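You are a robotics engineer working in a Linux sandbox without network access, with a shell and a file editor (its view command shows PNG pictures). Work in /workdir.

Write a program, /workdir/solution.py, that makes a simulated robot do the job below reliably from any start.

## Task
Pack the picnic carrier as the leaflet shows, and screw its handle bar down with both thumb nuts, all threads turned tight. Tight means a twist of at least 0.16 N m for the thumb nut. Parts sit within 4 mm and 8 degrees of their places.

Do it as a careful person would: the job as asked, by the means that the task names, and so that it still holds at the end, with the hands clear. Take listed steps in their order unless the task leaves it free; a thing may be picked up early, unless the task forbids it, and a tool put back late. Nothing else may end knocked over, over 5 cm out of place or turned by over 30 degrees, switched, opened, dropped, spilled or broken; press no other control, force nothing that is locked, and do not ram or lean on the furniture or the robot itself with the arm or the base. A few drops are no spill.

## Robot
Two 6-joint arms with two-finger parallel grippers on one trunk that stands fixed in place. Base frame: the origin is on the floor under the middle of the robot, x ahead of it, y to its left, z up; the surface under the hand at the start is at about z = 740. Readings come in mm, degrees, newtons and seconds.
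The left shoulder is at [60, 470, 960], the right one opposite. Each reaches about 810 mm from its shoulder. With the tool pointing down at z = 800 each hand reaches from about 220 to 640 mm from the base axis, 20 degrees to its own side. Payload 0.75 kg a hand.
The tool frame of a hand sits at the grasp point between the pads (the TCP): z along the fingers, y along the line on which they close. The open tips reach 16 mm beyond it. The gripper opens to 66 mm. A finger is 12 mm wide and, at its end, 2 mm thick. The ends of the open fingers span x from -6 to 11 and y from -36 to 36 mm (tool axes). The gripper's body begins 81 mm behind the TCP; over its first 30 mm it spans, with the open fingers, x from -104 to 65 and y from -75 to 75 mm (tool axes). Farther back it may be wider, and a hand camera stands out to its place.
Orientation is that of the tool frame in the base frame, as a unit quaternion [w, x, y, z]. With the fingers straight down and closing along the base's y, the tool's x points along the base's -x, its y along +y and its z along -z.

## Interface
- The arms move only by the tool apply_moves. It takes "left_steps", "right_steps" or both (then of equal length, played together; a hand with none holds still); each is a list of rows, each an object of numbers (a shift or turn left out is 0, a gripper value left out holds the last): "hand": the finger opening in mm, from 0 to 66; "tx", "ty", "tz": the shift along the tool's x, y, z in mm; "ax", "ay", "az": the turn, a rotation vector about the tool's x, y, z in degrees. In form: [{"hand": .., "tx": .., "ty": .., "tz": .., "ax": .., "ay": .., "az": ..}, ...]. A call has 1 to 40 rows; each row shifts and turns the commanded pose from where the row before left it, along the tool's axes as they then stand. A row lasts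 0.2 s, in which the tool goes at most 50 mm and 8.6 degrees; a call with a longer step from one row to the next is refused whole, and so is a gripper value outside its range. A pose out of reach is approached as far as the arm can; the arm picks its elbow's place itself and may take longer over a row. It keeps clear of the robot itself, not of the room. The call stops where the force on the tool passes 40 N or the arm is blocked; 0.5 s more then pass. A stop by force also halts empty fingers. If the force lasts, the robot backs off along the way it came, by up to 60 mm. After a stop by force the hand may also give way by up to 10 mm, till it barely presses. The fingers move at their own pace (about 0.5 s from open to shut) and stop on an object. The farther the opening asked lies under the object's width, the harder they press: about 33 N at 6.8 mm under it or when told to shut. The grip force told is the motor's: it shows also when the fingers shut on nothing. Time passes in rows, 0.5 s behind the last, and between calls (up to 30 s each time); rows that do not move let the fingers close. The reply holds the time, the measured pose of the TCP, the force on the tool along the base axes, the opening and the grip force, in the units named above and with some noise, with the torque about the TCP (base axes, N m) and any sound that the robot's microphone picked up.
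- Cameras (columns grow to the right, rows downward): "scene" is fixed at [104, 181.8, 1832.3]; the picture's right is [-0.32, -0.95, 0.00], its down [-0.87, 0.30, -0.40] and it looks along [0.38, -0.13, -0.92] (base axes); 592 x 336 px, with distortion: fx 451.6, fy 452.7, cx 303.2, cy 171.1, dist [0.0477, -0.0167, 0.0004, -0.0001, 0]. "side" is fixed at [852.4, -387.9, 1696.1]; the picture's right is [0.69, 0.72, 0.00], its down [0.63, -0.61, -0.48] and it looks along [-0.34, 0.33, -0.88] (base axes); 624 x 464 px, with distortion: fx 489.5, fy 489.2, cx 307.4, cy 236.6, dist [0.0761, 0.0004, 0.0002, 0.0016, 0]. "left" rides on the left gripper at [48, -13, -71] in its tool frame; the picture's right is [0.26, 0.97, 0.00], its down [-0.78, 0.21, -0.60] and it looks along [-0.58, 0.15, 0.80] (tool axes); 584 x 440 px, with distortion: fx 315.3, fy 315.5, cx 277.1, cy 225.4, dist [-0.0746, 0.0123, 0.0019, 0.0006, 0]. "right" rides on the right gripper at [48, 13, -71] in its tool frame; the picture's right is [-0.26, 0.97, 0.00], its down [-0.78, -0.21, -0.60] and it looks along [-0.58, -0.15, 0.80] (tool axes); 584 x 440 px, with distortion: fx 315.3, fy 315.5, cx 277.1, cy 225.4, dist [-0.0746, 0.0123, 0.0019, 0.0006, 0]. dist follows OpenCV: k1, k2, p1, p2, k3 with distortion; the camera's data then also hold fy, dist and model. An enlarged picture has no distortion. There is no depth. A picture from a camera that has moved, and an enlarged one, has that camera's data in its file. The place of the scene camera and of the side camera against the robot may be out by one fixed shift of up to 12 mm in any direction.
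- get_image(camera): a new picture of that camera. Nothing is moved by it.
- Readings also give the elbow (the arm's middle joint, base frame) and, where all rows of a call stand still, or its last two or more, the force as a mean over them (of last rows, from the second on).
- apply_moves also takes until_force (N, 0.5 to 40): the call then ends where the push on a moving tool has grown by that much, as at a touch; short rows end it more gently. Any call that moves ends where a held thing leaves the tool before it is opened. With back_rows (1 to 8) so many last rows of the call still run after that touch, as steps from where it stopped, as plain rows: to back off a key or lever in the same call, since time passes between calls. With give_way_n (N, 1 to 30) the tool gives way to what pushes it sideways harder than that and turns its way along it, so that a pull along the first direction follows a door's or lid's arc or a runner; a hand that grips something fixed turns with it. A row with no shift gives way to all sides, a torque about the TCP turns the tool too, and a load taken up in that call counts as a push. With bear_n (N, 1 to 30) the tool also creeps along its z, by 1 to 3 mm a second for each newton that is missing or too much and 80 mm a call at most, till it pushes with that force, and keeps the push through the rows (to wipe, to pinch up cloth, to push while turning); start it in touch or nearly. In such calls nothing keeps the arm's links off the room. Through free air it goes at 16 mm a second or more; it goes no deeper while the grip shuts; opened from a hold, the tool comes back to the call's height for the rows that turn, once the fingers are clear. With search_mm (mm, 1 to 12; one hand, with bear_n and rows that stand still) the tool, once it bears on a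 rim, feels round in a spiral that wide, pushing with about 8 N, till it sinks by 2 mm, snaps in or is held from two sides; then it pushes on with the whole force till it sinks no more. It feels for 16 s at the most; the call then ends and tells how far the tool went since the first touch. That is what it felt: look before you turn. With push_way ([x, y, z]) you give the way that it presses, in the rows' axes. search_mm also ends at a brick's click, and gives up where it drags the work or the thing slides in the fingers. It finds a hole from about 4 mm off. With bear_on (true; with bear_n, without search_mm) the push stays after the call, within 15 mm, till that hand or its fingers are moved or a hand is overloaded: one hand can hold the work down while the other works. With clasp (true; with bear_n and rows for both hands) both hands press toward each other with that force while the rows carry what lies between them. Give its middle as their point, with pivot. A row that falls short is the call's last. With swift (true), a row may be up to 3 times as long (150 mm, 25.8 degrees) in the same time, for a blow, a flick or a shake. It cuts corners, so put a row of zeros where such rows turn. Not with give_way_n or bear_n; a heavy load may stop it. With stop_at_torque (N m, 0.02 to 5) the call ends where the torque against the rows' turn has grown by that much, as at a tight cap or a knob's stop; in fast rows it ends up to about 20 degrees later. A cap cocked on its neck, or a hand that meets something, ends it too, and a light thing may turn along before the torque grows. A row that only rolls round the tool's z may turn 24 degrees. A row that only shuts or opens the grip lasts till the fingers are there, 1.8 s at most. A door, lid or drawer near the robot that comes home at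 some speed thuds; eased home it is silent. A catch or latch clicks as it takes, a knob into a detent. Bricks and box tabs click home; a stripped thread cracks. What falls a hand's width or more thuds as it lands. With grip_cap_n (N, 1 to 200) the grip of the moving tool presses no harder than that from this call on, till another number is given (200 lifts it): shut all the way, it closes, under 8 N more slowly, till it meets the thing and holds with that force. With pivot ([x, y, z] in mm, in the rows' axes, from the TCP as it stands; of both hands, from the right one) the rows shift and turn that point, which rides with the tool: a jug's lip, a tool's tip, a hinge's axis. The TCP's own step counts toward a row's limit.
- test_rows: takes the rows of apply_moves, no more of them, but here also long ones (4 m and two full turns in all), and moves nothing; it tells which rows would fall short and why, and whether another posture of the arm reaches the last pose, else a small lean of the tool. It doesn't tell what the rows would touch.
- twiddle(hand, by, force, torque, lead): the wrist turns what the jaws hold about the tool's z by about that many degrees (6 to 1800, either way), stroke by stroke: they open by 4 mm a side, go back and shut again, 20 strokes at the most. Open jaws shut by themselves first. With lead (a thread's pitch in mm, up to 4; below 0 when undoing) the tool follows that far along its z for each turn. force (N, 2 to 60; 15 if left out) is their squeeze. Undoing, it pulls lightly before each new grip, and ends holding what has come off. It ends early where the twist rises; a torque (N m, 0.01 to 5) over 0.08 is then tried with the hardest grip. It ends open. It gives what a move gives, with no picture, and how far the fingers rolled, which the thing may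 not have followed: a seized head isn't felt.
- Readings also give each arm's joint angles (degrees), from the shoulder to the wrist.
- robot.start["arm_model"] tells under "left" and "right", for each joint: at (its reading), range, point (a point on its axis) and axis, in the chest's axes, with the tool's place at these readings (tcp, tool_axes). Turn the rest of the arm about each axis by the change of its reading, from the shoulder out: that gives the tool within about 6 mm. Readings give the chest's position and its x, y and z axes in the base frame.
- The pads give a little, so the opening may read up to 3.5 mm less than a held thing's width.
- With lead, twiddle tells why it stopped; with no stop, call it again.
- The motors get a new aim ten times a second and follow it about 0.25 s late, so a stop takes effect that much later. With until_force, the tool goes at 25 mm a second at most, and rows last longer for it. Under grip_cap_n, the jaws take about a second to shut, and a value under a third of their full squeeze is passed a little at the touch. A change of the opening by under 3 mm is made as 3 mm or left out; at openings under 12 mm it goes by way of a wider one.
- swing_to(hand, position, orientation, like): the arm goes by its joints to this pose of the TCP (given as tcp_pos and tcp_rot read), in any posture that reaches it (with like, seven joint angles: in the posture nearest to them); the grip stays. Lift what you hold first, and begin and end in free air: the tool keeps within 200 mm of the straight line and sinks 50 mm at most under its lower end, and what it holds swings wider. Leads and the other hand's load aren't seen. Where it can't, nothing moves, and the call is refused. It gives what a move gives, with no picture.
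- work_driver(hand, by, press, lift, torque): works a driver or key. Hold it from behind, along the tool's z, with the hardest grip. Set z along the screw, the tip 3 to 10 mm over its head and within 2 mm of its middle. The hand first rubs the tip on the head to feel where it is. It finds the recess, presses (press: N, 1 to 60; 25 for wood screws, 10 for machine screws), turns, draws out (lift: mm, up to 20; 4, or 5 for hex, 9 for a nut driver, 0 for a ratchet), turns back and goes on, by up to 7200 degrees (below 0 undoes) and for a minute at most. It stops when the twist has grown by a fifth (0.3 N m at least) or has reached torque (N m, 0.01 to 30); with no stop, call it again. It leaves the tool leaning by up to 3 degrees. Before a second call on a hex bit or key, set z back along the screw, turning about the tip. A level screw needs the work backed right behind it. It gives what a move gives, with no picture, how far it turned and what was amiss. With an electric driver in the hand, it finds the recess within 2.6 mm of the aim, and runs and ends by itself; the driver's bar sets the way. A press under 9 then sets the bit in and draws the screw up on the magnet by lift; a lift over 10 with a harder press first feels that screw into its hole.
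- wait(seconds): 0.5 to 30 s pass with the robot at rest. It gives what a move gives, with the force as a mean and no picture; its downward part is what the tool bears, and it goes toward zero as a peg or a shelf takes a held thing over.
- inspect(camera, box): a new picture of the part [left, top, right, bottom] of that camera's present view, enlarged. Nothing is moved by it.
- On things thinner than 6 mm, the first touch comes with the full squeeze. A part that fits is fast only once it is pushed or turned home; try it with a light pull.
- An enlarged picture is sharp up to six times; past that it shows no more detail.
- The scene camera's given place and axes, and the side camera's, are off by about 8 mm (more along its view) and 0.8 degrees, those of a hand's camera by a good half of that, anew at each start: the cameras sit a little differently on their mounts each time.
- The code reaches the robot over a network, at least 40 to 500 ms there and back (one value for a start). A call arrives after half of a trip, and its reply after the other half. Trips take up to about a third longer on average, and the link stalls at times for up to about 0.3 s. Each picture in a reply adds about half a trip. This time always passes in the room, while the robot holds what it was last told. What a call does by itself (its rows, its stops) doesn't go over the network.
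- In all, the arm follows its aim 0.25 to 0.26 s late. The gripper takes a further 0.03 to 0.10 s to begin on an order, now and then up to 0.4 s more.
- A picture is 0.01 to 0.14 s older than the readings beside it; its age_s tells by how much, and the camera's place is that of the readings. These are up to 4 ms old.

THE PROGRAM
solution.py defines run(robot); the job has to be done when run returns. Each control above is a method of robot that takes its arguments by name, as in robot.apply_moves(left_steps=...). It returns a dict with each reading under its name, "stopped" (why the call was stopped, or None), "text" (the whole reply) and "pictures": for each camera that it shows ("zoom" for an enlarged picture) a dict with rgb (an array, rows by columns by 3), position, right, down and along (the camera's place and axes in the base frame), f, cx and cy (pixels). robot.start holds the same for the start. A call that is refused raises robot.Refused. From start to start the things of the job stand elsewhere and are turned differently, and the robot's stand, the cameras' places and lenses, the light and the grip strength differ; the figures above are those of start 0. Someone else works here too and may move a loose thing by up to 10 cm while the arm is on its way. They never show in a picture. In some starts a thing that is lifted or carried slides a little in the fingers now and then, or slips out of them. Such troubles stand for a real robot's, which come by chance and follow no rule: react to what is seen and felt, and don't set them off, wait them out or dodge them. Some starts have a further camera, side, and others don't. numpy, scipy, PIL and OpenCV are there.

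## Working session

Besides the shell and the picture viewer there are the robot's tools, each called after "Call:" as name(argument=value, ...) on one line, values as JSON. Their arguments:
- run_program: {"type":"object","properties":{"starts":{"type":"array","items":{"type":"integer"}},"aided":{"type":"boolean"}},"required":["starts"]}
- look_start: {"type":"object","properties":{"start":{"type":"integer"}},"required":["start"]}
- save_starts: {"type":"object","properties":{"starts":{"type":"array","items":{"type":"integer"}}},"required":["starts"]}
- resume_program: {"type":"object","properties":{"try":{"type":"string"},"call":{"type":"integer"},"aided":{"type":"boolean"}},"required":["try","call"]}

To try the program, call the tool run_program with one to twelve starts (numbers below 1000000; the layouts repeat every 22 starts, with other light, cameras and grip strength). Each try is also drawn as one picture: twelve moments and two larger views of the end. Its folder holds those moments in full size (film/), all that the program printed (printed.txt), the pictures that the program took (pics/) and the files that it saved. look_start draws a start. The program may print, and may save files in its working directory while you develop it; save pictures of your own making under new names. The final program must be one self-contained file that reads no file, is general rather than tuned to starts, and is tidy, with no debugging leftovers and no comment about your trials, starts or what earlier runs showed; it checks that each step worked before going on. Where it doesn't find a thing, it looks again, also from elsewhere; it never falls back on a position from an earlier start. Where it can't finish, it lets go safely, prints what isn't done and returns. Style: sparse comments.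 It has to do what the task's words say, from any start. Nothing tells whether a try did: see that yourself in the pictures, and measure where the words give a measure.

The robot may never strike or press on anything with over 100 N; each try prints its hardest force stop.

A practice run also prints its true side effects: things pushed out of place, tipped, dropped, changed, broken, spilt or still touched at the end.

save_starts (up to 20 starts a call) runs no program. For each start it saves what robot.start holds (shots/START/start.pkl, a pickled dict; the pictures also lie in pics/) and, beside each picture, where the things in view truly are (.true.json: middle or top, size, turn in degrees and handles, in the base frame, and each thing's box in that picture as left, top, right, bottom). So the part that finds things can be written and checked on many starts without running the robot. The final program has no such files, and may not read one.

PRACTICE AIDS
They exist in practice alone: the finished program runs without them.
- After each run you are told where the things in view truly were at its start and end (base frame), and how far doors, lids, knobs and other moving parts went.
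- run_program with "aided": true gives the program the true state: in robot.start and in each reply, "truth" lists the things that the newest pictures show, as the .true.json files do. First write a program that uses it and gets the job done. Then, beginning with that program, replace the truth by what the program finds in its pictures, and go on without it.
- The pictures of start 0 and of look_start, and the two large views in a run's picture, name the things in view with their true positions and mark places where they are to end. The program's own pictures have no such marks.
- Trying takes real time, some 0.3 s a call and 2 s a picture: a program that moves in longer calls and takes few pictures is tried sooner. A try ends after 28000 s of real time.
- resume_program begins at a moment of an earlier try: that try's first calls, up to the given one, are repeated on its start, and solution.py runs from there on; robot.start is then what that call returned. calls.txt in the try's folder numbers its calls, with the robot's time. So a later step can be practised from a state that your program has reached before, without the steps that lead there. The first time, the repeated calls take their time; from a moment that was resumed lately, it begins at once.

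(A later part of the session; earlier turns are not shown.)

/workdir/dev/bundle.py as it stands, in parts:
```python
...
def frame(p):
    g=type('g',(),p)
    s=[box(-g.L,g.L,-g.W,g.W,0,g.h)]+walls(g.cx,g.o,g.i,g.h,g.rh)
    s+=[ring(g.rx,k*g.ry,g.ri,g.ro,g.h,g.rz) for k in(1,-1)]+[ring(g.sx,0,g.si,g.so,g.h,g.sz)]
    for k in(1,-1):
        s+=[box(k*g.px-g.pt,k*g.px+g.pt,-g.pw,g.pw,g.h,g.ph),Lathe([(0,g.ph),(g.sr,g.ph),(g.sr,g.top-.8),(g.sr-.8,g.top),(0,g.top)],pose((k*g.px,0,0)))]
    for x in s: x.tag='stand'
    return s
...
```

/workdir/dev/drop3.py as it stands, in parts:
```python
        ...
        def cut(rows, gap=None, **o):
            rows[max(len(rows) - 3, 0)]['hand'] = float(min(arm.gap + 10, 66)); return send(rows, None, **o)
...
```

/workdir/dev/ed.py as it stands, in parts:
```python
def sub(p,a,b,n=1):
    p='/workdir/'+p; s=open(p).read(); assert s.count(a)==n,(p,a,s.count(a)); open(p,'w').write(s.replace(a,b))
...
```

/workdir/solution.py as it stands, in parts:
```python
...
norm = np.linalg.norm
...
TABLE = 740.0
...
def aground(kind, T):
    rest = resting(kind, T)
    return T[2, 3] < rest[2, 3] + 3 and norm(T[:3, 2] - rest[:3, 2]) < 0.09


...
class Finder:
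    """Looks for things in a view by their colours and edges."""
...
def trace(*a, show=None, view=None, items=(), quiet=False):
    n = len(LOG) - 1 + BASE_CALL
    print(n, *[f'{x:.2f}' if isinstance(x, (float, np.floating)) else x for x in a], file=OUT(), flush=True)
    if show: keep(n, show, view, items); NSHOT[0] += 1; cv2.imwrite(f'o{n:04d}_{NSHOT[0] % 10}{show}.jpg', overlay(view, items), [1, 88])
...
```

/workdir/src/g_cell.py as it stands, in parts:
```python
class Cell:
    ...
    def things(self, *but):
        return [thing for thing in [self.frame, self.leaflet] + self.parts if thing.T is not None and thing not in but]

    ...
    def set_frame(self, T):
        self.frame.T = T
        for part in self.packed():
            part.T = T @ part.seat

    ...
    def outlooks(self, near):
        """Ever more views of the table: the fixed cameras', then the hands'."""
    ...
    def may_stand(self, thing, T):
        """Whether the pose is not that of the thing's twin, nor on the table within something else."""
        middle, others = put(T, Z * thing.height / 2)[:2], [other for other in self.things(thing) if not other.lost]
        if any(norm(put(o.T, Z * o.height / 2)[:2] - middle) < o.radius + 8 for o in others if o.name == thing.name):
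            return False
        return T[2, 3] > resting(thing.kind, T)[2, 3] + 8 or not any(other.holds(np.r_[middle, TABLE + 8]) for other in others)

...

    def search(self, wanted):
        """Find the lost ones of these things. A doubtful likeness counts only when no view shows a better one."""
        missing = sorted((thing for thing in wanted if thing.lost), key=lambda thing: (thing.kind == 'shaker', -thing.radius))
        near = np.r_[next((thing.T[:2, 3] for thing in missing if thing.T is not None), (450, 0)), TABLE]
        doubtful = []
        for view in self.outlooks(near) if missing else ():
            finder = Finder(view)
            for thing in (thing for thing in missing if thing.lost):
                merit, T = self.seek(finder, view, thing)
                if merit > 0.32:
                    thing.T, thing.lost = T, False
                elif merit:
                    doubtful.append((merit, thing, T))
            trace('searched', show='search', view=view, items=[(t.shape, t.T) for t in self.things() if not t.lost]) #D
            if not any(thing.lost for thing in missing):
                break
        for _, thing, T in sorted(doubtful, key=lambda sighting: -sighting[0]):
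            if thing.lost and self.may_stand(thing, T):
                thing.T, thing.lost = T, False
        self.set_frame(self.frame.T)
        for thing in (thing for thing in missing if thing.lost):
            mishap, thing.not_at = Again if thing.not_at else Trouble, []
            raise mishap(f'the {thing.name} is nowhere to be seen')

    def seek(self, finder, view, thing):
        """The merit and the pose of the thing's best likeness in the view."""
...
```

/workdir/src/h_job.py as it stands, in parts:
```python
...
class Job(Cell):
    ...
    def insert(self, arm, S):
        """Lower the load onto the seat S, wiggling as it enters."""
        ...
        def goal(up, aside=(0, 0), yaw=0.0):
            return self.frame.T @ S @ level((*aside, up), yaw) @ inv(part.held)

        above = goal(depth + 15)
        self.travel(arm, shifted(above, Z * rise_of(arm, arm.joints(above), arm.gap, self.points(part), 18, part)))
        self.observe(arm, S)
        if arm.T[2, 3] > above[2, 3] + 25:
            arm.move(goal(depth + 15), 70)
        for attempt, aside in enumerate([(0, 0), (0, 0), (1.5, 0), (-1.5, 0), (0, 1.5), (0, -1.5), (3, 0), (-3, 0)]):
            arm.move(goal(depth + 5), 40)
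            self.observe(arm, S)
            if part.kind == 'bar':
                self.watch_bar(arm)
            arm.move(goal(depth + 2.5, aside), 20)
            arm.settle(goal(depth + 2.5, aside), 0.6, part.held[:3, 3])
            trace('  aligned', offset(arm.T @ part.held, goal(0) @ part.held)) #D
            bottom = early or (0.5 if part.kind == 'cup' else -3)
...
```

```bash
cd /workdir && cat src/f_plan.py src/c_vision.py
```

```text
HAND = [box(-31, 25, -75, 75, -104, -65), box(25, 67, -25, 25, -92, -66), box(-105, -25, -27, 27, -140, -84),
        box(-30, 30, -30, 30, -230, -104)]
FOREARM = box(-35, 35, -35, 35, 0, 330)
TRUNK = np.mgrid[130:191:20, -640:641:8, 842:843].reshape(3, -1).T


def bodies_of(arm):
    F, T = (arm.base @ link for link in arm.links(arm.q + arm.zero))
    return [(finger_shape(arm.gap), T, 1.0), (Shape(HAND), T, 2.0), (Shape([FOREARM]), F, 5.0)]


def shadow(P):
    """Points round the outline that P has from above."""
    rim = P[ConvexHull(P[:, :2]).vertices] * [1, 1, 0]
    return np.vstack([np.linspace(a, b, int(norm(b - a) / 20) + 1, False) for a, b in zip(rim, np.roll(rim, 1, 0))])


class Thing:
    """T is its pose on the table, held its pose in the hand, seat its pose in the carrier. Once shaken, it may have fallen over."""

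    def __init__(self, name, T=None):
        self.name, self.kind, self.T = name, name.split()[-1], T
        self.shape = SHAPES[self.kind]
        self.held = self.grip = self.seat = self.crown_of = None
        self.hull, self.lost, self.shaken, self.not_at = Block(self.shape.corners), T is None, False, []
        self.marks = {colour: np.array(P, float) for colour, P in MARKS[name].items()}
        self.radius, self.height = norm(self.shape.corners[:, :2], axis=1).max(), self.shape.corners[:, 2].max()
        self.footprint = shadow(self.shape.corners)

    def lose(self):
        self.lost = self.shaken = True

    def holds(self, p, margin=8.0):
        return (self.hull.planes @ np.r_[put(inv(self.T), p), 1]).max() < margin

    @property
    def crown(self):
        """Points all over what shows from above."""
        if self.crown_of is None or np.abs(self.crown_of - self.T).max() > 0.01:
            corners, back = put(self.T, self.shape.corners), inv(self.T)
            low, high = corners.min(0), corners.max(0)
            step = 6 if (high - low).max() < 300 else 15
            sky = np.mgrid[low[0]:high[0]:step, low[1]:high[1]:step, high[2] + 1:high[2] + 2].reshape(3, -1).T
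            drop = self.shape.hit(put(back, sky), np.tile(-back[:3, 2], (len(sky), 1)), 0)
            edges = put(self.T, self.shape.edges(put(back, self.T[:3, 3] + 1e4 * Z), step / 2)[0])
            points = np.vstack([edges, sky[drop < 1e4] - drop[drop < 1e4, None] * Z])
            points = points[np.argsort(-points[:, 2])]
            self.crown_points = points[np.unique(np.round(points[:, :2] / 3), axis=0, return_index=True)[1]]
            self.crown_of = self.T.copy()
        return self.crown_points


def rise_over(blocks, T, points, margin):
    """How far the blocks at T have to rise to pass over the points."""
    rise, back = 0.0, inv(T)
    for block in blocks:
        corners = put(T, block.corners)
        low, high = corners.min(0) - margin, corners.max(0) + margin
        near = points[(points > low).all(1) & (points[:, 0] < high[0]) & (points[:, 1] < high[1])]
        if len(near):
            enter, leave = block.span(put(back, near), -back[None, :3, 2], margin)
            rise = max(rise, leave[enter < leave].max(initial=0))
    return rise


def rise_of_hand(T, gap, points, margin):
    return max(rise_over(finger_shape(round(gap)).solids, T, points, margin), rise_over(HAND, T, points, margin + 3))


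def over_table(blocks, T):
    return min((block.corners @ T[2, :3]).min() for block in blocks) + T[2, 3] - TABLE


def rise_of(arm, q, gap, points, margin, load=None):
    F, T = (arm.base @ link for link in arm.links(q + arm.zero))
    rise = max(rise_of_hand(T, gap, points, margin), rise_over([FOREARM], F, points, margin + 10))
    if load is None:
        return rise
    return max(rise, rise_over([load.hull], T @ load.held, points, margin), margin - over_table([load.hull], T @ load.held))


def tightness(T, gap, points):
    """The cost of the hand coming straight down to T among the points."""
    if over_table(HAND, T) < 8 or over_table(finger_shape(round(gap)).solids, T) < 1.5:
        return np.inf
    for margin, cost in ((1.5, np.inf), (3, 7), (4.5, 3), (7, 1.2), (10, 0.4)):
        if rise_of_hand(T, gap, points, margin):
            return cost
    return 0.0


def strain(arm, T):
    """How awkward the postures for the tool poses T are."""
    q = arm.joints(T)
    over = np.stack([(45 - q[..., 2]) / 12, np.abs(q[..., 3]) / 45, (np.abs(q[..., 5]) - 110) / 35, (q[..., 4] - 110) / 10,
                     (30 - q[..., 4]) / 10, (q[..., 2] - 140) / 10])
    return np.where(arm.reaches(q), np.square(np.maximum(over, 0)).sum(0), np.inf)


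class Grip:
    """A way to hold a thing: G is the tool's pose in the thing's axes; the fingers close along the bearing."""

    def __init__(self, point, bearing, tilt, width, room=20, cost=0.0, pad=(3, 0, 10), cant=0.0, ease=1):
        R = spin(2, bearing - 90.0) @ spin(0, cant) @ spin(1, 180.0 + tilt)
        self.G, self.pad, self.tilt, self.width = pose(point - R @ pad, R), np.array(pad, float), np.hypot(tilt, cant), width
        self.opening, self.cost = min(width + room, 66), cost + (self.tilt / 20 / ease) ** 2


# To turn a part upright: its width, and where along its axis it is held from its top's side and from its foot's.
RIGHTING = {'fallen flask': (44, 55, 45), 'fallen shaker': (28, 45, 30), 'fallen cup': (40.5, 13, 10), 'fallen nut': (27, 10, 7.3)}


@functools.lru_cache(None)
def grips_on(kind):
    """Rows of grips that differ only by the thing's symmetry."""
    tilts = (0, 10, -10, 20, -20, 30, -30, 42, -42, 54, -54)

    def around(step, point, width, tilts=tilts, start=0, span=360, **options):
        return [[Grip(spin(2, float(a)) @ point, a + start, tilt, width, **options) for a in range(0, span, step)] for tilt in tilts]

    if kind in RIGHTING:
        width, *heights = RIGHTING[kind]
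        rows = [row for tilt in (42, 48, 54, 70, 90, 110, 132, 138)
                for row in around(15, (0, 0, heights[tilt > 90]), width, (tilt, -tilt), room=12, pad=(3, 0, 12), ease=3)]
    elif kind == 'frame':
        rows = [[Grip((5.5, 0, 18 + abs(tilt) / 16), a, tilt, 5.3)] for a in (0, 180) for tilt in tilts]
        rows += [[Grip((x, 0, 152), a, tilt, 10.8, cost=6)] for x in (POST, -POST) for a in (0, 180) for tilt in tilts]
    elif kind == 'tier':
        rows = around(90, (52.55, 0, 30), 4.8) + around(90, (52.55, 0, 30), 4.8, start=180)
    elif kind == 'divider':
        rows = around(90, (0, 22, 22), 3.9, room=16) + around(90, (0, 22, 22), 3.9, start=180, room=16)
    elif kind == 'lid':
        rows = [row for start in (0, 30, 60) for row in around(90, (0, 0, 20), 23, start=start)]
    elif kind == 'bar':
        rows = around(180, (0, 0, 41), 10.8, start=90)
        rows += [row for cant in (15, -15, 30, -30) for row in around(180, (0, 0, 42.5), 10.8, tilts[:5], 90, cost=3, cant=cant)]
    elif kind == 'shaker':
        rows = around(15, (0, 0, 64), 28) + around(15, (0, 0, 76.5), 8.6, (-14,), room=12, cost=1, pad=(3, 0, 13))
    elif kind == 'nut':
        rows = around(15, (0, 0, 9.5), 27, (0,), pad=(0.5, 0, 10)) + around(15, (0, 0, 10.5), 27, tilts[1:])
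    else:
        rows = around(15, (0, 0, 103), 25) if kind == 'flask' else around(15, (0, 0, 14), 41)
    return np.array(rows)


def of_grips(kind, name):
    return np.array([[getattr(grip, name) for grip in row] for row in grips_on(kind)])


def strains(arms, kind, poses):
    """The costs of all grips on a thing at the poses, by pose, arm, row and grip. A lying thing is best taken by its sides."""
    G = of_grips(kind, 'G')
    costs = np.full((len(poses), len(arms), *G.shape[:2]), np.inf)
    for k in range(0, len(poses), 200):
        some = poses[k:k + 200, None, None]
        T = some @ G
        cant = np.abs(T[..., 2, 1]) * (np.abs(some[..., 2, 2]) < 0.5)
        fine = (T[..., 2, 2] < -0.55) & (cant < 0.55)
        for a, arm in enumerate(arms):
            costs[k:k + 200, a][fine] = strain(arm, T[fine]) + 40 * cant[fine] ** 2
    return costs


def fitting_costs(arms, kind):
    """Things are fitted best with the hand upright, a nut only so, and a tier with the camera outside its wall."""
    tilt, aside = of_grips(kind, 'tilt'), np.linalg.inv(of_grips(kind, 'G'))[..., 1, 3]
    blind = np.array([(kind == 'tier') & (aside * arm.eye[1, 3] > 0) for arm in arms])
    return np.where(tilt > (0 if kind == 'nut' else 30), np.inf, (tilt / 14) ** 2) + 15 * blind


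class Reach:
    """The costs of the grips on a thing at some poses. Obstacles are looked at only when a grip is about to be chosen."""

    def __init__(self, arms, kind, poses, points, fitting=False):
        self.arms, self.kind, self.points, self.fitting = arms, kind, points, fitting
        self.poses = np.reshape(poses, (-1, 4, 4))
        self.costs = strains(arms, kind, self.poses) + (fitting_costs(arms, kind) if fitting else 0)
        self.cost, self.grips = self.costs.min(3), {}

    def add(self, costs):
        """Add a cost for each pose."""
        self.costs += costs[:, None, None, None]
        self.cost = self.costs.min(3)

    def resolve(self, n, a, row):
        """Find the best grip of a row. True if that was done before."""
        if (n, a, row) in self.grips:
            return True
        arm, costs, best = self.arms[a], self.costs[n, a, row], (np.inf, None)
        for k in np.argsort(costs):
            grip = grips_on(self.kind)[row, k]
            if costs[k] >= best[0]:
                break
            T = self.poses[n] @ grip.G
            cost = costs[k] + tightness(T, grip.width + RELEASE if self.fitting else grip.opening, self.points)
            if cost < best[0] and not rise_over([FOREARM], arm.base @ arm.links(arm.joints(T))[0], self.points, 15):
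                best = cost, grip
        self.cost[n, a, row], self.grips[n, a, row] = best
        return False

    def taking_costs(self):
        """By arm and row, at the first pose."""
        for a, row in np.ndindex(self.cost.shape[1:]):
            self.resolve(0, a, row)
        return self.cost[0] + of_grips(self.kind, 'cost')[:, 0]


Transfer = collections.namedtuple('Transfer', 'cost stops arm take leave T')


def relay(source, target, between=None, stop_cost=0.0, stops=(0,)):
    """The first of the cheapest transfers from source to target that put the thing down so often at the poses between."""
    taking = of_grips(source.kind, 'cost')[:, 0]
    while True:
        onward, from_stop = [target.cost.min(0, initial=np.inf)], []
        for _ in range(max(stops)):
            from_stop.append(between.cost + taking + onward[-1] + stop_cost[:, None, None])
            onward.append((between.cost + from_stop[-1].min((1, 2), keepdims=True)).min(0, initial=np.inf))
        totals = np.array([source.cost[0] + taking + onward[count] for count in stops])
        k, a, row = np.unravel_index(totals.argmin(), totals.shape)
        if totals.min() == np.inf:
            return Transfer(np.inf, *[None] * 5)
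        chain = [(source, 0, a, row)]
        for costs in from_stop[:stops[k]][::-1]:
            n = (between.cost[:, a, row] + costs.min((1, 2))).argmin()
            chain.append((between, n, a, row))
            a, row = np.unravel_index(costs[n].argmin(), costs[n].shape)
            chain.append((between, n, a, row))
        chain.append((target, target.cost[:, a, row].argmin(), a, row))
        if all([reach.resolve(*at) for reach, *at in chain]):
            (_, *start), (reach, *end) = chain[:2]
            return Transfer(totals.min(), stops[k], source.arms[start[1]], source.grips[tuple(start)], reach.grips[tuple(end)],
                            reach.poses[end[0]])


def free_spots(thing, desk, points, keep_off, stance=np.eye(4)):
    """Poses on the desk where the thing could rest, and the cost of putting it down there."""
    spots = np.array([level(p, yaw) for p in grid(np.maximum(desk[0] + 15, (275, -560)), np.minimum(desk[1], (640, 560)), 30)
                      for yaw in range(0, (thing.shape.period or 1) if stance[2, 2] > 0.5 else 360, 30)])
    rims = spots[:, None, :2, 3] + shadow(put(stance, thing.hull.corners))[:, :2] @ np.swapaxes(spots[:, :2, :2], 1, 2)
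    room, away = (cKDTree(P[:, :2]).query(rims)[0].min(1) for P in (points, keep_off))
    good = (room > 18) & (away > elbow_room(thing) + 12) & ((rims > desk[0]) & (rims < desk[1])).all((1, 2))
    return spots[good] @ stance, REGRIP + 3 * np.maximum(1 - room[good] / 60, 0)


def elbow_room(thing):
    """How far from the carrier a loose thing has to stand."""
    return 50 if thing.height > 60 else 15


def slide_path(A, B, count):
    yaw = wrap(yaw_of(B) - yaw_of(A))
    return np.array([level(A[:3, 3] + s * (B - A)[:3, 3], yaw_of(A) + s * yaw) for s in np.linspace(0, 1, count)])


def in_the_way(paths, thing):
    """Whether the frame, moved along the paths, would touch the thing or end too near it."""
    P = (put(thing.T, thing.footprint)[:, :2] - paths[..., None, :2, 3]) @ paths[..., :2, :2]
    gaps = norm(np.maximum(np.abs(P) - [127, 68], 0), axis=-1).min(-1)
    return (gaps.min(-1) < np.clip(gaps[..., 0] - 1, 1, 12)) | (gaps[..., -1] < elbow_room(thing))


@functools.lru_cache(None)
def carrier_before(name):
    """Points over the carrier, in the frame's axes, as it is when this part's turn comes."""
    done = itertools.takewhile(lambda step: step[0] != name, STEPS)
    return np.vstack([Thing('frame', pose()).crown] + [Thing(part, pose(seat)).crown for part, seats in done for seat in seats])


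def choose_station(arms, desk, frame, things):
    """Where the frame stands best for the whole job, counting the work of getting it there."""
    places = [level(p, yaw) for p in grid((max(desk[0, 0] + 55, 340), -120), (500, 170), 20) for yaw in range(0, 360, 15)]
    places = np.array([frame.T] + [T for T in places if put(T, frame.footprint)[:, 0].min() > desk[0, 0] - 15])
    paths = np.array([slide_path(frame.T, T, 13) for T in places])
    moves = offset(places, frame.T)
    total = norm(moves[:, :2], axis=1) / 80 + np.abs(moves[:, 5]) / 50 + 4 * (np.arange(len(places)) > 0)
    for name, seats in STEPS:
        parts, costs = [thing for thing in things if thing.name == name], {}
        kind, carrier = parts[0].kind, carrier_before(name) + Z * TABLE
        takes = [Reach(arms, kind, part.T, np.vstack([TRUNK] + [t.crown for t in things if t is not part])).taking_costs()
                 for part in parts]
        regrips = REGRIP * (1 + (1 - np.eye(2)) * (1.6 if kind == 'nut' else 0.6))
        for seat in seats:
            T, extra = pose(seat + Z * FITS[kind].early), fitting_costs(arms, kind)
            for row, k in np.argwhere(extra[0] < np.inf):
                grip = grips_on(kind)[row, k]
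                extra[:, row, k] += tightness(shifted(T, Z * TABLE) @ grip.G, grip.width + RELEASE, carrier)
            leave = (strains(arms, kind, places @ T) + extra).min(3)
            for part, take in zip(parts, takes):
                twice = (take.min(1).clip(0, 30)[:, None] + regrips + leave.min(2)[:, None]).min((1, 2))
                costs[part, seat] = np.where(in_the_way(paths, part), twice + 1, np.minimum((take + leave).min((1, 2)), twice))
        total += np.min([sum(costs[pair] for pair in zip(order, seats)) for order in itertools.permutations(parts)], 0)
    choose_station.total = total #D
    if total.min() == np.inf:
        raise Trouble('there is no place where the hands could reach all of the carrier')
    return places[total.argmin()]


def within_reach(arm, T):
    """Joint positions for the tool poses, leaning the hand outwards where it would fall short."""
    q, axis = arm.joints(T), unit(np.cross(T[:, :3, 3] - arm.shoulder, Z))
    for lean in np.arange(1, 50, 1.0):
        short = (q[:, 2] < arm.LOW[2]) | (q[:, 4] > arm.HIGH[4])
        if not short.any():
            break
        leaning = T[short]
        leaning[:, :3, :3] = turn(lean * axis[short]) @ leaning[:, :3, :3]
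        q[short] = arm.joints(leaning)
    return q


def route(arm, goal, points, gap, margin=18.0):
    """Joint positions that lead up, over all the points and down to the joint position goal."""
    start, ends = arm.q, [arm.T, arm.tool(goal)]
    count = int(np.abs(goal - start).max() / 4 + norm((ends[1] - ends[0])[:2, 3]) / 20) + 2
    across = arm.tool(np.linspace(start, goal, count))
    across[:, 2, 3] = np.linspace(ends[0][2, 3], ends[1][2, 3], count)
    slope = 25 * np.abs(np.subtract.outer(np.arange(count), np.arange(count))).clip(1) - 25
    for _ in range(4):
        rises = np.array([rise_of(arm, q, gap, points, margin, arm.load) for q in within_reach(arm, across)])
        if rises.max() < 2:
            break
        across[:, 2, 3] = (across[:, 2, 3] + rises - slope).max(1)
    legs = [np.linspace(a, b, int(abs(a[2, 3] - b[2, 3]) / 10) + 2) for a, b in ((ends[0], across[0]), (across[-1], ends[1]))]
    return within_reach(arm, np.concatenate([legs[0], across, legs[1]]))


def timed(arm, path, speed):
    """The path cut into rows, with gentle ends."""
    T = arm.tool(path)
    length = np.maximum(norm(np.diff(T[:, :3, 3], axis=0), axis=1), (np.abs(np.diff(path, axis=0)) * [6, 6, 6, 6, 6, 4]).max(1))
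    along = np.r_[0, np.cumsum(length + 1e-6)]
    pace = np.ones(max(int(np.ceil(along[-1] / (0.2 * speed))), 1))
    pace = np.convolve(pace, [1, 2, 1])
    stops = np.cumsum(pace) / pace.sum() * along[-1]
    return np.array([np.interp(stops, along, joint) for joint in path.T]).T


class View:
    """A picture, its lens, its camera's pose T and the bodies (shape, pose, margin) known to stand in it."""

    def __init__(self, picture, T=None, bodies=()):
        u, _, v = np.linalg.svd(np.c_[picture['right'], picture['down'], picture['along']])
        self.told = pose(picture['position'], u @ v)
        self.T, self.bodies = self.told if T is None else T, list(bodies)
        self.rgb = picture['rgb'].astype(np.float32)
        self.size = np.array(self.rgb.shape[1::-1])
        self.f = np.array([picture['f'], picture.get('fy', picture['f'])])
        self.middle, self.lens = np.array([picture['cx'], picture['cy']]), picture.get('dist', np.zeros(5))

    def pixels(self, P):
        Q = put(inv(self.T), P)
        x, y = (Q[..., k] / np.maximum(Q[..., 2], 1.0) for k in (0, 1))
        k1, k2, p1, p2 = self.lens[:4]
        r = np.minimum(x * x + y * y, 2.5)
        k = 1 + k1 * r + k2 * r * r
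        bent = np.stack([x * k + 2 * p1 * x * y + p2 * (r + 2 * x * x), y * k + p1 * (r + 2 * y * y) + 2 * p2 * x * y], -1)
        return self.middle + self.f * bent

    def inside(self, uv, border=3):
        return ((uv > border) & (uv < self.size - 1 - border)).all(-1)

    def box_round(self, P):
        """A part of the picture, in its own proportions, that holds the points."""
        uv = self.pixels(P)
        size = self.size * np.clip((np.ptp(uv, axis=0) / self.size).max(), 1 / 6, 1)
        corner = np.clip((uv.min(0) + uv.max(0) - size) / 2, 0, self.size - size)
        return np.r_[corner, corner + size]

    def colours(self, uv):
        uv = np.float32(uv)
        return cv2.remap(self.rgb, uv[..., 0], uv[..., 1], cv2.INTER_LINEAR, borderMode=cv2.BORDER_REPLICATE)

    def unhidden(self, P, bodies):
        eye, clear = self.T[:3, 3], np.ones(len(P), bool)
        D, far = unit(eye - P), norm(eye - P, axis=1)
        for shape, T, margin in bodies:
            if clear.any():
                clear[clear] = shape.hit(put(inv(T), (P + 0.3 * D)[clear]), D[clear] @ T[:3, :3], margin) > far[clear]
        return clear

    def outline(self, shape, T, spacing=4.0):
        """Points and directions, in the shape's axes, of the edges that would show."""
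        eye = put(inv(T), self.T[:3, 3])
        P, D, rim = shape.edges(eye, max(0.8, spacing * norm(eye) / self.f[0]))
        keep = self.inside(self.pixels(put(T, P)))
        keep[keep] = self.unhidden(put(T, P[keep]), [(shape, T, -0.15)] + self.bodies)
        return P[keep], D[keep], rim[keep]

    def across(self, T, P, D):
        uv = self.pixels(put(T, P))
        along = unit(self.pixels(put(T, P + 0.05 * D)) - uv)
        return uv, np.c_[-along[:, 1], along[:, 0]]

    def slopes(self, uv, n, reach):
        """The colour's rate of change on lines across the edges, every half pixel."""
        s, along = np.arange(-reach, reach + 0.01, 0.5), np.c_[n[:, 1], -n[:, 0]]
        line = sum(self.colours((uv + k * along)[:, None] + s[:, None] * n[:, None]) for k in (-1.5, 0, 1.5)) / 3
        return s, 2 * norm(gaussian_filter1d(line, 1.4, axis=1, order=1), axis=2)

    def nearest_edges(self, uv, n, reach):
        s, g = self.slopes(uv, n, reach + 2)
        mid = g[:, 1:-1]
        merit = np.where((mid > g[:, 2:]) & (mid >= g[:, :-2]), mid / (mid + 10), 0) * np.exp(-1.28 * (s[1:-1] / reach) ** 2)
        i, k = np.arange(len(g)), merit.argmax(1)
        a, b, c = g[i, k], g[i, k + 1], g[i, k + 2]
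        return s[k + 1] + 0.25 * (a - c) / np.minimum(a - 2 * b + c, -1e-6), np.where(merit[i, k] > 0, b * b / (b * b + 64), 0)

    def rates(self, T, P, uv, n):
        """How the edges move across themselves as T is nudged."""
        W = put(T, P)
        moves = list(np.eye(3)) + [np.cross(axis, W - T[:3, 3]) * np.pi / 180 for axis in np.eye(3)]
        return np.array([((self.pixels(W + 1e-3 * d) - uv) * n).sum(1) * 1e3 for d in moves]).T


def photograph(robot, camera, box=None):
    if box is None:
        return View(robot.get_image(camera=camera)['pictures'][camera])
    return View(robot.inspect(camera=camera, box=[int(b) for b in box])['pictures']['zoom'])


WIDE = (16, 12, 8, 6, 4, 3, 2, 2, 2)


class Fit:
    """A pose found by laying a shape's edges on those of one or more pictures."""

    def __init__(self, sights, T, doubt, prior=None, reaches=(8, 6, 4, 3, 2, 2)):
        prior = T if prior is None else prior
        trust = np.diag(1 / np.square(doubt)) if np.ndim(doubt) == 1 else np.linalg.inv(doubt)
        self.T, self.score, self.count, self.information, self.spread = T, 0.0, 0, np.zeros((6, 6)), np.full(6, 99.0)
        for k, reach in enumerate(reaches):
            if k % 3 == 0:
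                edges = [(view, *view.outline(shape, T)[:2]) for view, shape in sights]
                edges = [e for e in edges if len(e[1])]
            if sum(len(e[1]) for e in edges) < 10:
                return
            found = []
            for view, P, D in edges:
                uv, n = view.across(T, P, D)
                found.append(np.c_[view.rates(T, P, uv, n), np.transpose(view.nearest_edges(uv, n, reach))])
            found = np.vstack(found)
            J, miss, strength, x = found[:, :6], found[:, 6], found[:, 7], np.zeros(6)
            for _ in range(4):
                w = 0.2 * strength / (1 + ((miss - J @ x) / (reach / 4)) ** 2) ** 2
                self.information = J.T @ (J * w[:, None])
                x = np.linalg.solve(self.information + trust, J.T @ (w * miss) - trust @ offset(T, prior))
            T = nudged(T, x)
        self.T, self.count = T, len(miss)
        self.score = float(np.mean(strength * np.exp(-((miss - J @ x) ** 2))))
        self.spread = np.sqrt(np.diag(np.linalg.inv(self.information + trust)))


def slide(view, shape, T, radius, axes, count=1):
    """The best shifts of T within the radius (mm) in the plane of two axes."""
    P, D, _ = view.outline(shape, T, 6)
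    if len(P) < 10:
        return []
    uv, n = view.across(T, P, D)
    rate = view.rates(T, P, uv, n)[:, :3] @ np.transpose(axes)
    step = max(1.5 / np.percentile(norm(rate, axis=1), 90), radius / 40)
    s = np.arange(-(radius // step), radius // step + 1) * step
    grid = np.stack(np.meshgrid(s, s), -1)
    moved = rate @ grid.reshape(-1, 2).T
    where, g = view.slopes(uv, n, np.ceil(np.abs(moved).max()) + 1)
    g = gaussian_filter1d(g / (g + 10), 2, axis=1)
    merit = np.take_along_axis(g, np.round(2 * (moved - where[0])).astype(int), 1).mean(0).reshape(grid.shape[:2])
    merit *= 1 - 0.1 * (norm(grid, axis=2) / radius) ** 2
    peaks = np.argwhere(merit == maximum_filter(merit, 5))
    peaks = sorted(peaks, key=lambda p: -merit[p[0], p[1]])[:count]
    return [(merit[i, j], shifted(T, grid[i, j] @ axes)) for i, j in peaks]


def locate(view, shape, T, radius, doubt, yaws=(0,), axes=(X, Y), tries=2):
    """The best fit near T."""
    starts = [s for yaw in yaws for s in slide(view, shape, nudged(T, np.r_[0, 0, 0, Z * yaw]), radius, np.array(axes), tries)]
    starts = [s[1] for s in sorted(starts, key=lambda s: -s[0])[:tries]] or [T]
    return max((Fit([(view, shape)], start, doubt) for start in starts), key=lambda fit: fit.score)
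```

```bash
cd /workdir && cat src/d_arm.py dev/main.py dev/drop3.py dev/rep.sh dev/h4.py dev/off.py dev/ed.py
```

```text
def spin(axis, a):
    """Rotation matrices about a coordinate axis for an array of angles."""
    c, s = np.cos(np.radians(a)), np.sin(np.radians(a))
    R = np.zeros(np.shape(a) + (3, 3))
    i, j = (axis + 1) % 3, (axis + 2) % 3
    R[..., axis, axis], R[..., i, i], R[..., j, j], R[..., j, i], R[..., i, j] = 1, c, c, s, -s
    return R


class Chain:
    """Kinematics of one arm: bearing, shoulder, elbow, forearm roll, wrist pitch, tool roll."""
    LOW = np.array([-170, -88, 22, -100, 4, -160.0])
    HIGH = np.array([170, 78, 160, 100, 123, 160.0])

    def __init__(self, model, chest):
        p = np.array(model['point'], float)
        self.shoulder = p[1] + np.round(chest)
        self.upper, self.fore, self.hand = norm(p[3] - p[1]), norm(p[5] - p[3]), norm(model['tcp'] - p[5])

    def reaches(self, q):
        return ((q >= self.LOW) & (q <= self.HIGH)).all(-1)

    def links(self, q):
        """The poses of the forearm, at the elbow, and of the tool."""
        base = spin(2, q[..., 0])
        F, T = np.zeros((2,) + q.shape[:-1] + (4, 4)) + np.eye(4)
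        F[..., :3, :3] = base @ spin(1, q[..., 1] + q[..., 2])
        F[..., :3, 3] = self.shoulder + self.upper * (base @ spin(1, q[..., 1]))[..., 2]
        T[..., :3, :3] = F[..., :3, :3] @ spin(2, q[..., 3]) @ spin(1, q[..., 4]) @ spin(2, q[..., 5])
        T[..., :3, 3] = F[..., :3, 3] + self.fore * F[..., :3, 2] + self.hand * T[..., :3, 2]
        return F, T

    def fk(self, q):
        return self.links(q)[1]

    def ik(self, T):
        d = T[..., :3, 3] - self.hand * T[..., :3, 2] - self.shoulder
        a, b, c = self.upper, self.fore, norm(d, axis=-1)
        bearing = np.degrees(np.arctan2(d[..., 1], d[..., 0]))
        bend = np.arccos(np.clip((c * c - a * a - b * b) / (2 * a * b), -1, 0.96))
        lean = np.degrees(np.arccos(d[..., 2] / c) - np.arctan2(b * np.sin(bend), a + b * np.cos(bend)))
        bend = np.degrees(bend)
        R = np.swapaxes(spin(2, bearing) @ spin(1, lean + bend), -1, -2) @ T[..., :3, :3]
        wrist = np.degrees([np.arctan2(R[..., 1, 2], R[..., 0, 2]), np.arccos(np.clip(R[..., 2, 2], -1, 1)),
                            np.arctan2(R[..., 2, 1], -R[..., 2, 0])])
        return np.stack([bearing, lean, bend, *wrist], -1)

    def sag(self, q):
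        F, T = self.links(q)
        e, w, t = (np.hypot(*(p - self.shoulder)[:2]) for p in (F[:3, 3], put(F, Z * self.fore), T[:3, 3]))
        e *= np.sign(q[1])
        return np.array([0, 1.42e-3 * 0.85 * (e + w + 0.47 * t), 1.67e-3 * (0.85 * w + 0.4 * t - 1.25 * e), 0, 0, 0])


class Trouble(Exception):
    """The job can't go on."""


    """The step in hand has to be planned anew."""


def between(A, B, s):
    return nudged(A, s * offset(B, A))


class Arm(Chain):
    """One arm. Poses are true ones: the joints' zero errors, sag and slack are made up for here."""
    SLACK = np.array([0.28, 0.68, 0.35, 0.05, 0.05, 0.35])

    def __init__(self, robot, side):
        start = robot.start
        super().__init__(start['arm_model'][side], start['chest position'])
        self.robot, self.side, self.both = robot, side, [self]
        self.base, self.zero, self.bias, self.lean = np.eye(4), np.zeros(6), np.zeros(6), np.zeros(6)
        self.note(start)
        self.told_eye = inv(self.read) @ View(start['pictures'][side]).told
        self.eye, self.levers = self.told_eye, np.zeros((0, 7))
        self.aim, self.load, self.parked = None, None, False

    def note(self, reply):
        w, x, y, z = reply[self.side + '_tcp_rot']
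        self.read = pose(reply[self.side + '_tcp_pos'], Rotation.from_quat([x, y, z, w]).as_matrix())
        self.gap, self.twist = reply[self.side + '_finger_gap'], -self.read[:3, 2] @ reply[self.side + '_wrist_torque']
        self.angles = reply[self.side + '_joint angles']

    def call(self, control, **arguments):
        reply = control(**arguments)
        for arm in self.both:
            arm.note(reply)
        if self.load:
            self.load.T = self.T @ self.load.held
        if reply['stopped']: trace('STOP', self.side, reply['stopped'][:110]) #D
        return reply

    def tool(self, q):
        return self.base @ self.fk(q + self.zero)

    def joints(self, T):
        return self.ik(inv(self.base) @ T) - self.zero

    @property
    def q(self):
        return self.ik(self.read)

    @property
    def T(self):
        return self.tool(self.q)

    def look(self):
        """The camera's told place is the newest reading, once its lever and its fixed shift against the TCP's are taken off."""
        view = photograph(self.robot, self.side)
        place, R = view.told[:3, 3], view.told[:3, :3] @ self.told_eye[:3, :3].T
        self.levers = np.vstack([self.levers, np.c_[R, np.eye(3), place - self.read[:3, 3]]])
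        apart = self.levers[-3:, :6] @ np.linalg.lstsq(self.levers[:, :6], self.levers[:, 6], rcond=None)[0]
        self.read = pose(place - apart, R)
        view.joints, view.gap = self.q, self.gap
        return self.hang(view)

    def hang(self, view):
        """Give a view of this hand's camera its pose, by the present calibration."""
        view.tool = self.tool(view.joints)
        view.T, view.bodies = view.tool @ self.eye, [(finger_shape(view.gap), view.tool, 1.0)]
        return view

    def command(self, q):
        return self.fk(q - self.sag(q) + self.bias + self.lean * self.SLACK)

    def sync(self):
        """Set the robot's own aim, which no reading tells, to where the arm stands. Only in free air."""
        self.lean = np.zeros(6)
        for _ in range(5):
            self.aim = self.command(np.clip(self.q, self.LOW, self.HIGH))
            x, y, z, w = Rotation.from_matrix(self.aim[:3, :3]).as_quat().tolist()
            try:
                return self.call(self.robot.swing_to, hand=self.side, position=self.aim[:3, 3].tolist(),
                                 orientation=[w, x, y, z], like=list(self.angles))
            except self.robot.Refused:
                row = dict(zip(('tx', 'ty', 'tz'), (20 * self.read[2, :3]).tolist()))
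                self.call(self.robot.apply_moves, **{self.side + '_steps': [row]})
        raise Trouble(f'the {self.side} arm is stuck')

    def send(self, rows, gap=None, **options):
        """Run the rows. False if a torque limit stopped them; any other stop, or a lost load, is a mishap."""
        if gap is not None:
            rows[0]['hand'] = float(gap)
        self.parked = False
        for k in range(0, len(rows), 40):
            reply, load = self.call(self.robot.apply_moves, **{self.side + '_steps': rows[k:k + 40]}, **options), self.load
            if reply['stopped']:
                self.lean = np.zeros(6)
                self.aim = self.command(self.q)
            if load and self.gap < 0.45 * load.grip.width:
                self.load = None
                load.lose()
                raise Again(f'the {load.name} slipped from the hand')
            if reply['stopped'] and 'stop_at_torque' in options:
                return False
            if reply['stopped'] or 'out of reach' in reply['text']:
                if not reply['stopped']: trace('REACH', reply['text'][reply['text'].index('out of reach'):][:150], self.q) #D
                raise Again(f'the {self.side} arm did not get where it was sent')
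        return True

    def play(self, aims, gap=None, **options):
        rows = []
        for aim in aims:
            step = offset(aim, self.aim)
            parts, start = int(max(norm(step[:3]) / 48, norm(step[3:]) / 8.3)) + 1, self.aim
            for k in range(1, parts + 1):
                D, self.aim = inv(self.aim) @ between(start, aim, k / parts), between(start, aim, k / parts)
                rows.append(dict(zip(('tx', 'ty', 'tz', 'ax', 'ay', 'az'), np.r_[D[:3, 3], turn_of(D[:3, :3])].tolist())))
        return self.send(rows, gap, **options)

    def roll(self, angle, step=23.0, **options):
        count = int(np.ceil(abs(angle) / step)) or 1
        self.aim, self.lean[5] = self.aim @ pose(R=turn(Z * angle)), np.sign(angle)
        return self.send([{'az': float(angle) / count} for _ in range(count)], **options)

    def follow(self, path, gap=None, learn=True, **options):
        """Run through joint positions, one a row."""
        aims, last = [], self.q
        path = np.clip(path, self.LOW - 3, self.HIGH + 3)
        for q in path:
            moving = np.abs(q - last) > 0.04
            self.lean, last = np.where(moving, np.sign(q - last), self.lean), np.where(moving, q, last)
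            aims.append(self.command(q))
        self.play(aims, gap, **options)
        if learn:
            self.bias = np.clip(self.bias + 0.5 * np.clip(path[-1] - self.q, -0.7, 0.7), -0.8, 0.8)

    def line(self, T, speed=100.0, start=None):
        """Joint positions along a straight line, with gentle ends."""
        start = self.T if start is None else start
        step = offset(T, start)
        n = int(np.ceil(7.5 * max(norm(step[:3]), 3 * norm(step[3:]), 0.01) / speed))
        s = np.arange(1, n + 1) / n
        return self.joints(np.array([nudged(start, step * k * k * (3 - 2 * k)) for k in s]))

    def move(self, T, speed=100.0, **options):
        self.follow(self.line(T, speed), **options)

    def settle(self, T, within=0.6, point=(0, 0, 0), tries=7):
        """Correct until a point of the tool is where the pose T would have it, asking less with each try."""
        for k in range(tries):
            miss, ease = put(T, point) - put(self.T, point), 1 + 0.2 * k
            if norm(miss * [1, 1, 0.5]) < within * ease and norm(offset(T, self.T)[3:]) < 0.6 * ease:
                break
            self.follow([self.joints(T)])

    def fingers(self, gap, **options):
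        self.play([self.aim] * 2, gap, **options)


import pickle, time, traceback, base64, zlib
np.set_printoptions(precision=2, suppress=True, linewidth=200)
RESUMED = False
OUT = functools.lru_cache(None)(lambda: open('trace.txt', 'w'))
LOG, NSHOT, T0 = [], [0], time.time()
class Rec:
    def __init__(s, robot): s.r = robot; s.start = robot.start; s.Refused = robot.Refused; LOG.append(('start', {}, robot.start))
    def __getattr__(s, name):
        def f(**k):
            r = getattr(s.r, name)(**k); LOG.append((name, k, r)); return r
        return f
def overlay(view, items, k=1):
    im = cv2.resize(view.rgb[..., ::-1].clip(0, 255).astype(np.uint8), None, fx=k, fy=k, interpolation=cv2.INTER_CUBIC)
    for n, (shape, T) in enumerate(items):
        for u in view.pixels(put(T, view.outline(shape, T)[0])):
            cv2.circle(im, tuple(((u + .5) * k * 16 - 8).astype(int)), 8, [(255, 255, 0), (255, 0, 255), (0, 255, 0)][n % 3], -1, cv2.LINE_AA, 4)
    return im
def trace(*a, show=None, view=None, items=(), quiet=False):
    n = len(LOG) - 1 + BASE_CALL
    print(n, *[f'{x:.2f}' if isinstance(x, (float, np.floating)) else x for x in a], file=OUT(), flush=True)
    if show: keep(n, show, view, items); NSHOT[0] += 1; cv2.imwrite(f'o{n:04d}_{NSHOT[0] % 10}{show}.jpg', overlay(view, items), [1, 88])
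SHOTS, JOB = [], []
def name_of(shape):
    if isinstance(shape, Group): return [(name_of(s), T) for s, T in shape.members]
    return next((k for k, v in SHAPES.items() if v is shape), None) or ('hand' if shape.solids is HAND else 'forearm' if shape.solids[0] is FOREARM else float(2 * (shape.solids[0].corners[:, 1].min() + 0.1)))
def keep(n, show, view, items):
    d = {k: v for k, v in view.__dict__.items() if k not in ('rgb', 'bodies')}
    d['jpg'] = cv2.imencode('.jpg', view.rgb.clip(0, 255).astype(np.uint8), [1, 96, cv2.IMWRITE_JPEG_SAMPLING_FACTOR, cv2.IMWRITE_JPEG_SAMPLING_FACTOR_444])[1]
    SHOTS.append(dict(n=n, show=show, view=d, bodies=[(name_of(s), T, m) for s, T, m in view.bodies], items=[(name_of(s), T) for s, T in items],
                      things=[(t.name, t.T, t.seat, t.held, t.lost) for t in JOB[0].things()]))
def state_of(job):
    return dict(arms=[{k: v for k, v in a.__dict__.items() if k not in ('robot', 'both', 'load')} for a in job.arms],
        things=[{k: v for k, v in t.__dict__.items() if k in ('T', 'seat', 'lost', 'not_at', 'tight', 'shaken')} for t in [job.frame, job.leaflet] + job.parts],
        cams={k: v.T for k, v in job.cameras.items()}, todo=job.todo, desk=job.desk, x=job.calibration.x, places=job.calibration.places,
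        mounts=[job.calibration.mounts[a] for a in job.arms], sights=[(job.arms.index(s[0]), *s[1:]) for s in job.calibration.sights],
        pics={k: {**p, 'rgb': p['rgb'].shape} for k, p in job.robot.start['pictures'].items()}, call=len(LOG) - 1 + BASE_CALL,
        start={k: job.robot.start[k] for k in ('arm_model', 'chest position')})
def checkpoint(job, tag):
    print('=====', len(LOG) - 1 + BASE_CALL, tag, f'real {time.time() - T0:.0f}', file=OUT(), flush=True)
    pickle.dump(state_of(job), open(f'cp{len(LOG) - 1 + BASE_CALL:04d}.pkl', 'wb'))
def restore(robot, st):
    last = dict(robot.start)
    robot.start = {**last, **st['start'], 'pictures': {k: {**p, 'rgb': np.zeros(p['rgb'], np.uint8)} for k, p in st['pics'].items()}}
    for a in st['arms']:
        s = a['side']
        for k, v in ((s + '_tcp_rot', [1, 0, 0, 0]), (s + '_tcp_pos', [0, 0, 0]), (s + '_finger_gap', 0), (s + '_wrist_torque', [0, 0, 0]), (s + '_joint angles', [])): robot.start.setdefault(k, v)
    job = Job(robot)
    for a, d in zip(job.arms, st['arms']): a.__dict__.update(d)
    for t, d in zip([job.frame, job.leaflet] + job.parts, st['things']): t.__dict__.update(d)
    for k, T in st['cams'].items(): job.cameras[k].T = T
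    job.desk = st.get('desk', DESK)
    c = job.calibration; job.todo, c.x, c.places, c.mounts = st['todo'], st['x'], st['places'], dict(zip(job.arms, st['mounts']))
    c.sights = [(job.arms[s[0]], *s[1:]) for s in st['sights']]
    return job
BASE_CALL = 0
def resume(self):
    if len(self.calibration.places) < 2 and not self.packed():
        self.place_frame()
    for name, seats in STEPS:
        for nut in [p for p in self.packed() if name == p.kind == 'nut' and not hasattr(p, 'tight')]:
            self.persist(self.tighten, nut); nut.tight = True; self.todo.remove(name)
        self.do_step(name, [s for s in seats if not any(p.name == name and norm(p.seat[:2, 3] - s[:2]) < 10 for p in self.packed())])
    self.park_both()
def run(robot):
    global RESUMED, BASE_CALL
    robot = Rec(robot)
    try:
        if 'STATE' in globals():
            st = pickle.loads(zlib.decompress(base64.b64decode(STATE))); job = restore(robot, st); RESUMED = True; BASE_CALL = st['call']
        else: job = Job(robot)
        JOB.append(job); (resume if RESUMED else Job.work)(job); print('FINISHED', f'real {time.time() - T0:.0f}')
    except Exception as e: traceback.print_exc(file=OUT()); OUT().flush(); print(repr(e)); job.withdraw()
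    finally:
        for n, k, r in LOG:
            for p in r.get('pictures', {}).values(): p['rgb'] = p['rgb'].shape
        pickle.dump(LOG, open('log.pkl', 'wb')); pickle.dump(SHOTS, open('shots.pkl', 'wb'))
        print('END', job.todo)

RNG = []
DROPS = collections.Counter()
_go = Cell.go
def go(self, arm, q, gap=None, speed=200.0, margin=18.0):
    if not RNG: RNG.append(np.random.default_rng(int(abs(self.robot.start['left_tcp_pos'][0]) * 10) + SEED))
    load = arm.load
    if load and load is not self.frame and DROPS[load] < 1 and norm((arm.tool(q) - arm.T)[:2, 3]) > 60 and RNG[0].random() < PDROP.get(load.kind, PDROP[None]):
        path = timed(arm, route(arm, q, self.points(load), arm.gap, margin), speed)
        k = int(RNG[0].integers(3, min(len(path), 38))); DROPS[load] += 1
        send, arm.load = arm.send, None
        def cut(rows, gap=None, **o):
            rows[max(len(rows) - 3, 0)]['hand'] = float(min(arm.gap + 10, 66)); return send(rows, None, **o)
        arm.send = cut
        try: arm.follow(path[:k + 1], learn=False)
        finally: del arm.send
        load.T = arm.T @ load.held; load.lose()
        trace('DROP', load.name, k, len(path), load.T[:3, 3])
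        r = self.robot.get_image(camera='scene')
        trace('  TRUTH', [(t['name'], t['centre'], t['tilt']) for t in r.get('truth', []) if t['tilt'] > 1 or norm(np.array(t['centre'][:2]) - load.T[:2, 3]) < 130 and load.kind in t['name']])
        raise Again(f'the {load.name} was dropped')
    return _go(self, arm, q, gap, speed, margin)
Cell.go = go
SEED, PDROP = 0, {None: 0.35, 'bar': 0.8, 'lid': 0.5, 'divider': 0.5}
#!/bin/sh
# usage: rep.sh 038
for r in /workdir/runs/$1*; do echo "#### $(basename $r)"; awk '/DROP|slipped from/{f=1} /RESULT|=====/{f=0} f||/AGAIN|Trouble|Error|STOP/' $r/trace.txt | grep -v "searched\|register\|carrier\|  held\|aligned\|wiggled\|bottom\|centred\|  near\|  down\|File\|\^\^\|^    \|calib\|took\|was dropped" | sed 's/np.float32//;s/\(\.[0-9][0-9]\)[0-9]*/\1/g' | cut -c1-${2:-150}; done
exec(open('/workdir/dev/off.py').read())
def job_at(run,s):
    st=pickle.load(open(sorted(glob.glob(f'/workdir/runs/{run}/cp*.pkl'))[-1],'rb'))
    class R: start={}
    job=restore(R(),st)
    for t,(name,T,seat,held,lost) in zip([job.frame,job.leaflet]+job.parts,s['things']): assert t.name==name; t.T,t.seat,t.lost=T,seat,lost
    JOB[:]=[job]
    return job
def trace(*a,**k): print('   ',*[f'{x:.2f}' if isinstance(x,(float,np.floating)) else x for x in a])
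if __name__=='__main__':
  import time
  run=sys.argv[1]; ims=[]
  for s in [s for s in shots_of(run) if s['show']=='search' and s['n']>=int(sys.argv[2])][:int(sys.argv[3])]:
    job=job_at(run,s); v=s['get']()
    for t in job.parts:
        if t.lost or len(sys.argv)>4 and t.name==sys.argv[4]:
            t.lose(); t0=time.time(); m,T=job.seek(Finder(v),v,t); print(s['n'],f'{time.time()-t0:.1f}s')
            if m:
                im=overlay(v,[(t.shape,T)]); u=v.pixels(T[:3,3]).astype(int); im=cv2.copyMakeBorder(im,200,200,200,200,0)[u[1]+50:u[1]+350,u[0]+50:u[0]+350]; ims.append(im)
  if ims: cv2.imwrite('/tmp/m.png',np.hstack(ims))
import sys,glob,pickle,os,json
os.environ['OMP_NUM_THREADS']='1'
sys.path[:0]=['/workdir']
exec(compile(''.join(open(f).read() for f in sorted(glob.glob('/workdir/src/[a-y]_*.py')))+open('/workdir/dev/main.py').read(),'/workdir/solution.py','exec'))
from mont import mont
NAME={'carrier frame':'frame','cross divider':'divider','tier lid':'lid','sake flask':'flask','sake cup':'cup','spice shaker':'shaker','handle bar':'bar','thumb nut':'nut'}
def truth_pose(t): return level([*t['centre'][:2],TABLE],t['yaw'])
def shape_of(k):
    if isinstance(k,list): return Group([(shape_of(s),T) for s,T in k])
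    if isinstance(k,float): return finger_shape(round(k,1))
    return SHAPES[k] if k in SHAPES else Shape(HAND) if k=='hand' else Shape([FOREARM])
def shots_of(run):
    out=pickle.load(open(glob.glob(f'/workdir/runs/{run}*/shots.pkl')[0],'rb'))
    for s in out:
        v=View.__new__(View); v.__dict__.update(s['view']); v.bodies=[(shape_of(k),T,m) for k,T,m in s['bodies']]
        s['get']=lambda v=v:(lambda w:(setattr(w,'rgb',cv2.imdecode(w.jpg,1).astype(np.float32)),w)[1])(copy.copy(v))
    return out
def plots(cells,cols,xl,yl,size=(300,230),out='/tmp/m.png'):
    ims=[]
    for title,series in cells:
        im=np.full((size[1],size[0],3),255,np.uint8)
        f=lambda x,y:(int((x-xl[0])/(xl[1]-xl[0])*size[0]),int((yl[1]-y)/(yl[1]-yl[0])*size[1]))
        for g in np.arange(-4,4.1,.5): cv2.line(im,f(xl[0],g),f(xl[1],g),(0,0,0) if g==0 else (215,215,215)); cv2.line(im,f(g,yl[0]),f(g,yl[1]),(0,0,0) if g==0 else (215,215,215))
        for xs,ys,col in series:
            for x,y in zip(xs,ys): cv2.circle(im,f(x,y),1,col,-1)
        cv2.putText(im,title,(3,14),0,.45,(0,0,0)); cv2.rectangle(im,(0,0),(size[0]-1,size[1]-1),(0,0,0)); ims.append(im)
    cv2.imwrite(out,np.vstack([np.hstack(ims[i:i+cols]) for i in range(0,len(ims),cols)]))
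def sub(p,a,b,n=1):
    p='/workdir/'+p; s=open(p).read(); assert s.count(a)==n,(p,a,s.count(a)); open(p,'w').write(s.replace(a,b))
def cut(p,a,z,b):
    """replace from the start of a up to (not including) z"""
    p='/workdir/'+p; s=open(p).read(); assert s.count(a)==1,(p,a,s.count(a)); i=s.index(a); j=s.index(z,i+1) if z else len(s); open(p,'w').write(s[:i]+b+s[j:])
```

```bash
cd /workdir && python3 - <<'E'
import sys; sys.path.insert(0,'dev')
from ed import *
p='src/g_cell.py'
cut(p,'''    def search(self, wanted):''','''        self.set_frame(self.frame.T)
        for thing in (thing for thing in missing if thing.lost):
            mishap''','''    def search(self, wanted):
        """Find the lost ones of these things. A doubtful likeness counts when another view agrees, or none shows a better one."""
        missing = sorted((thing for thing in wanted if thing.lost), key=lambda thing: (thing.kind == 'shaker', -thing.radius))
        near = np.r_[next((thing.T[:2, 3] for thing in missing if thing.T is not None), (450, 0)), TABLE]
        doubtful = []
        for view in self.outlooks(near) if missing else ():
            finder = Finder(view)
            for thing in (thing for thing in missing if thing.lost):
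                merit, T = self.seek(finder, view, thing)
                if merit:
                    backing = max((m for m, other, S in doubtful if other is thing and norm((S - T)[:3, 2:] * [40, 1]) < 15), default=0)
                    if merit + backing > (0.32 if aground(thing.kind, T) else 0.45):
                        thing.T, thing.lost = T, False
                    doubtful.append((merit, thing, T))
            trace('searched', show='search', view=view, items=[(t.shape, t.T) for t in self.things() if not t.lost]) #D
            if not any(thing.lost for thing in missing):
                break
        for _, thing, T in sorted(doubtful, key=lambda sighting: -sighting[0]):
            if thing.lost and self.may_stand(thing, T):
                thing.T, thing.lost = T, False
''')
sub('src/h_job.py',"(0, 1.5), (0, -1.5), (3, 0), (-3, 0)]):","(0, 1.5), (0, -1.5)]):")
E
./build.sh dev - dev/drop3.py && tail -2 solution.py; ls runs | tail -10; du -sh runs; df -h /workdir | tail -1
```

```text
Cell.go = go
SEED, PDROP = 0, {None: 0.35, 'bar': 0.8, 'lid': 0.5, 'divider': 0.5}
037_start24
037_start25
038_start26
038_start27
038_start28
038_start29
038_start30
038_start31
038_start32
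038_start33
4.6G	runs
/dev/vda        252G  6.8G   75G   9% /
```

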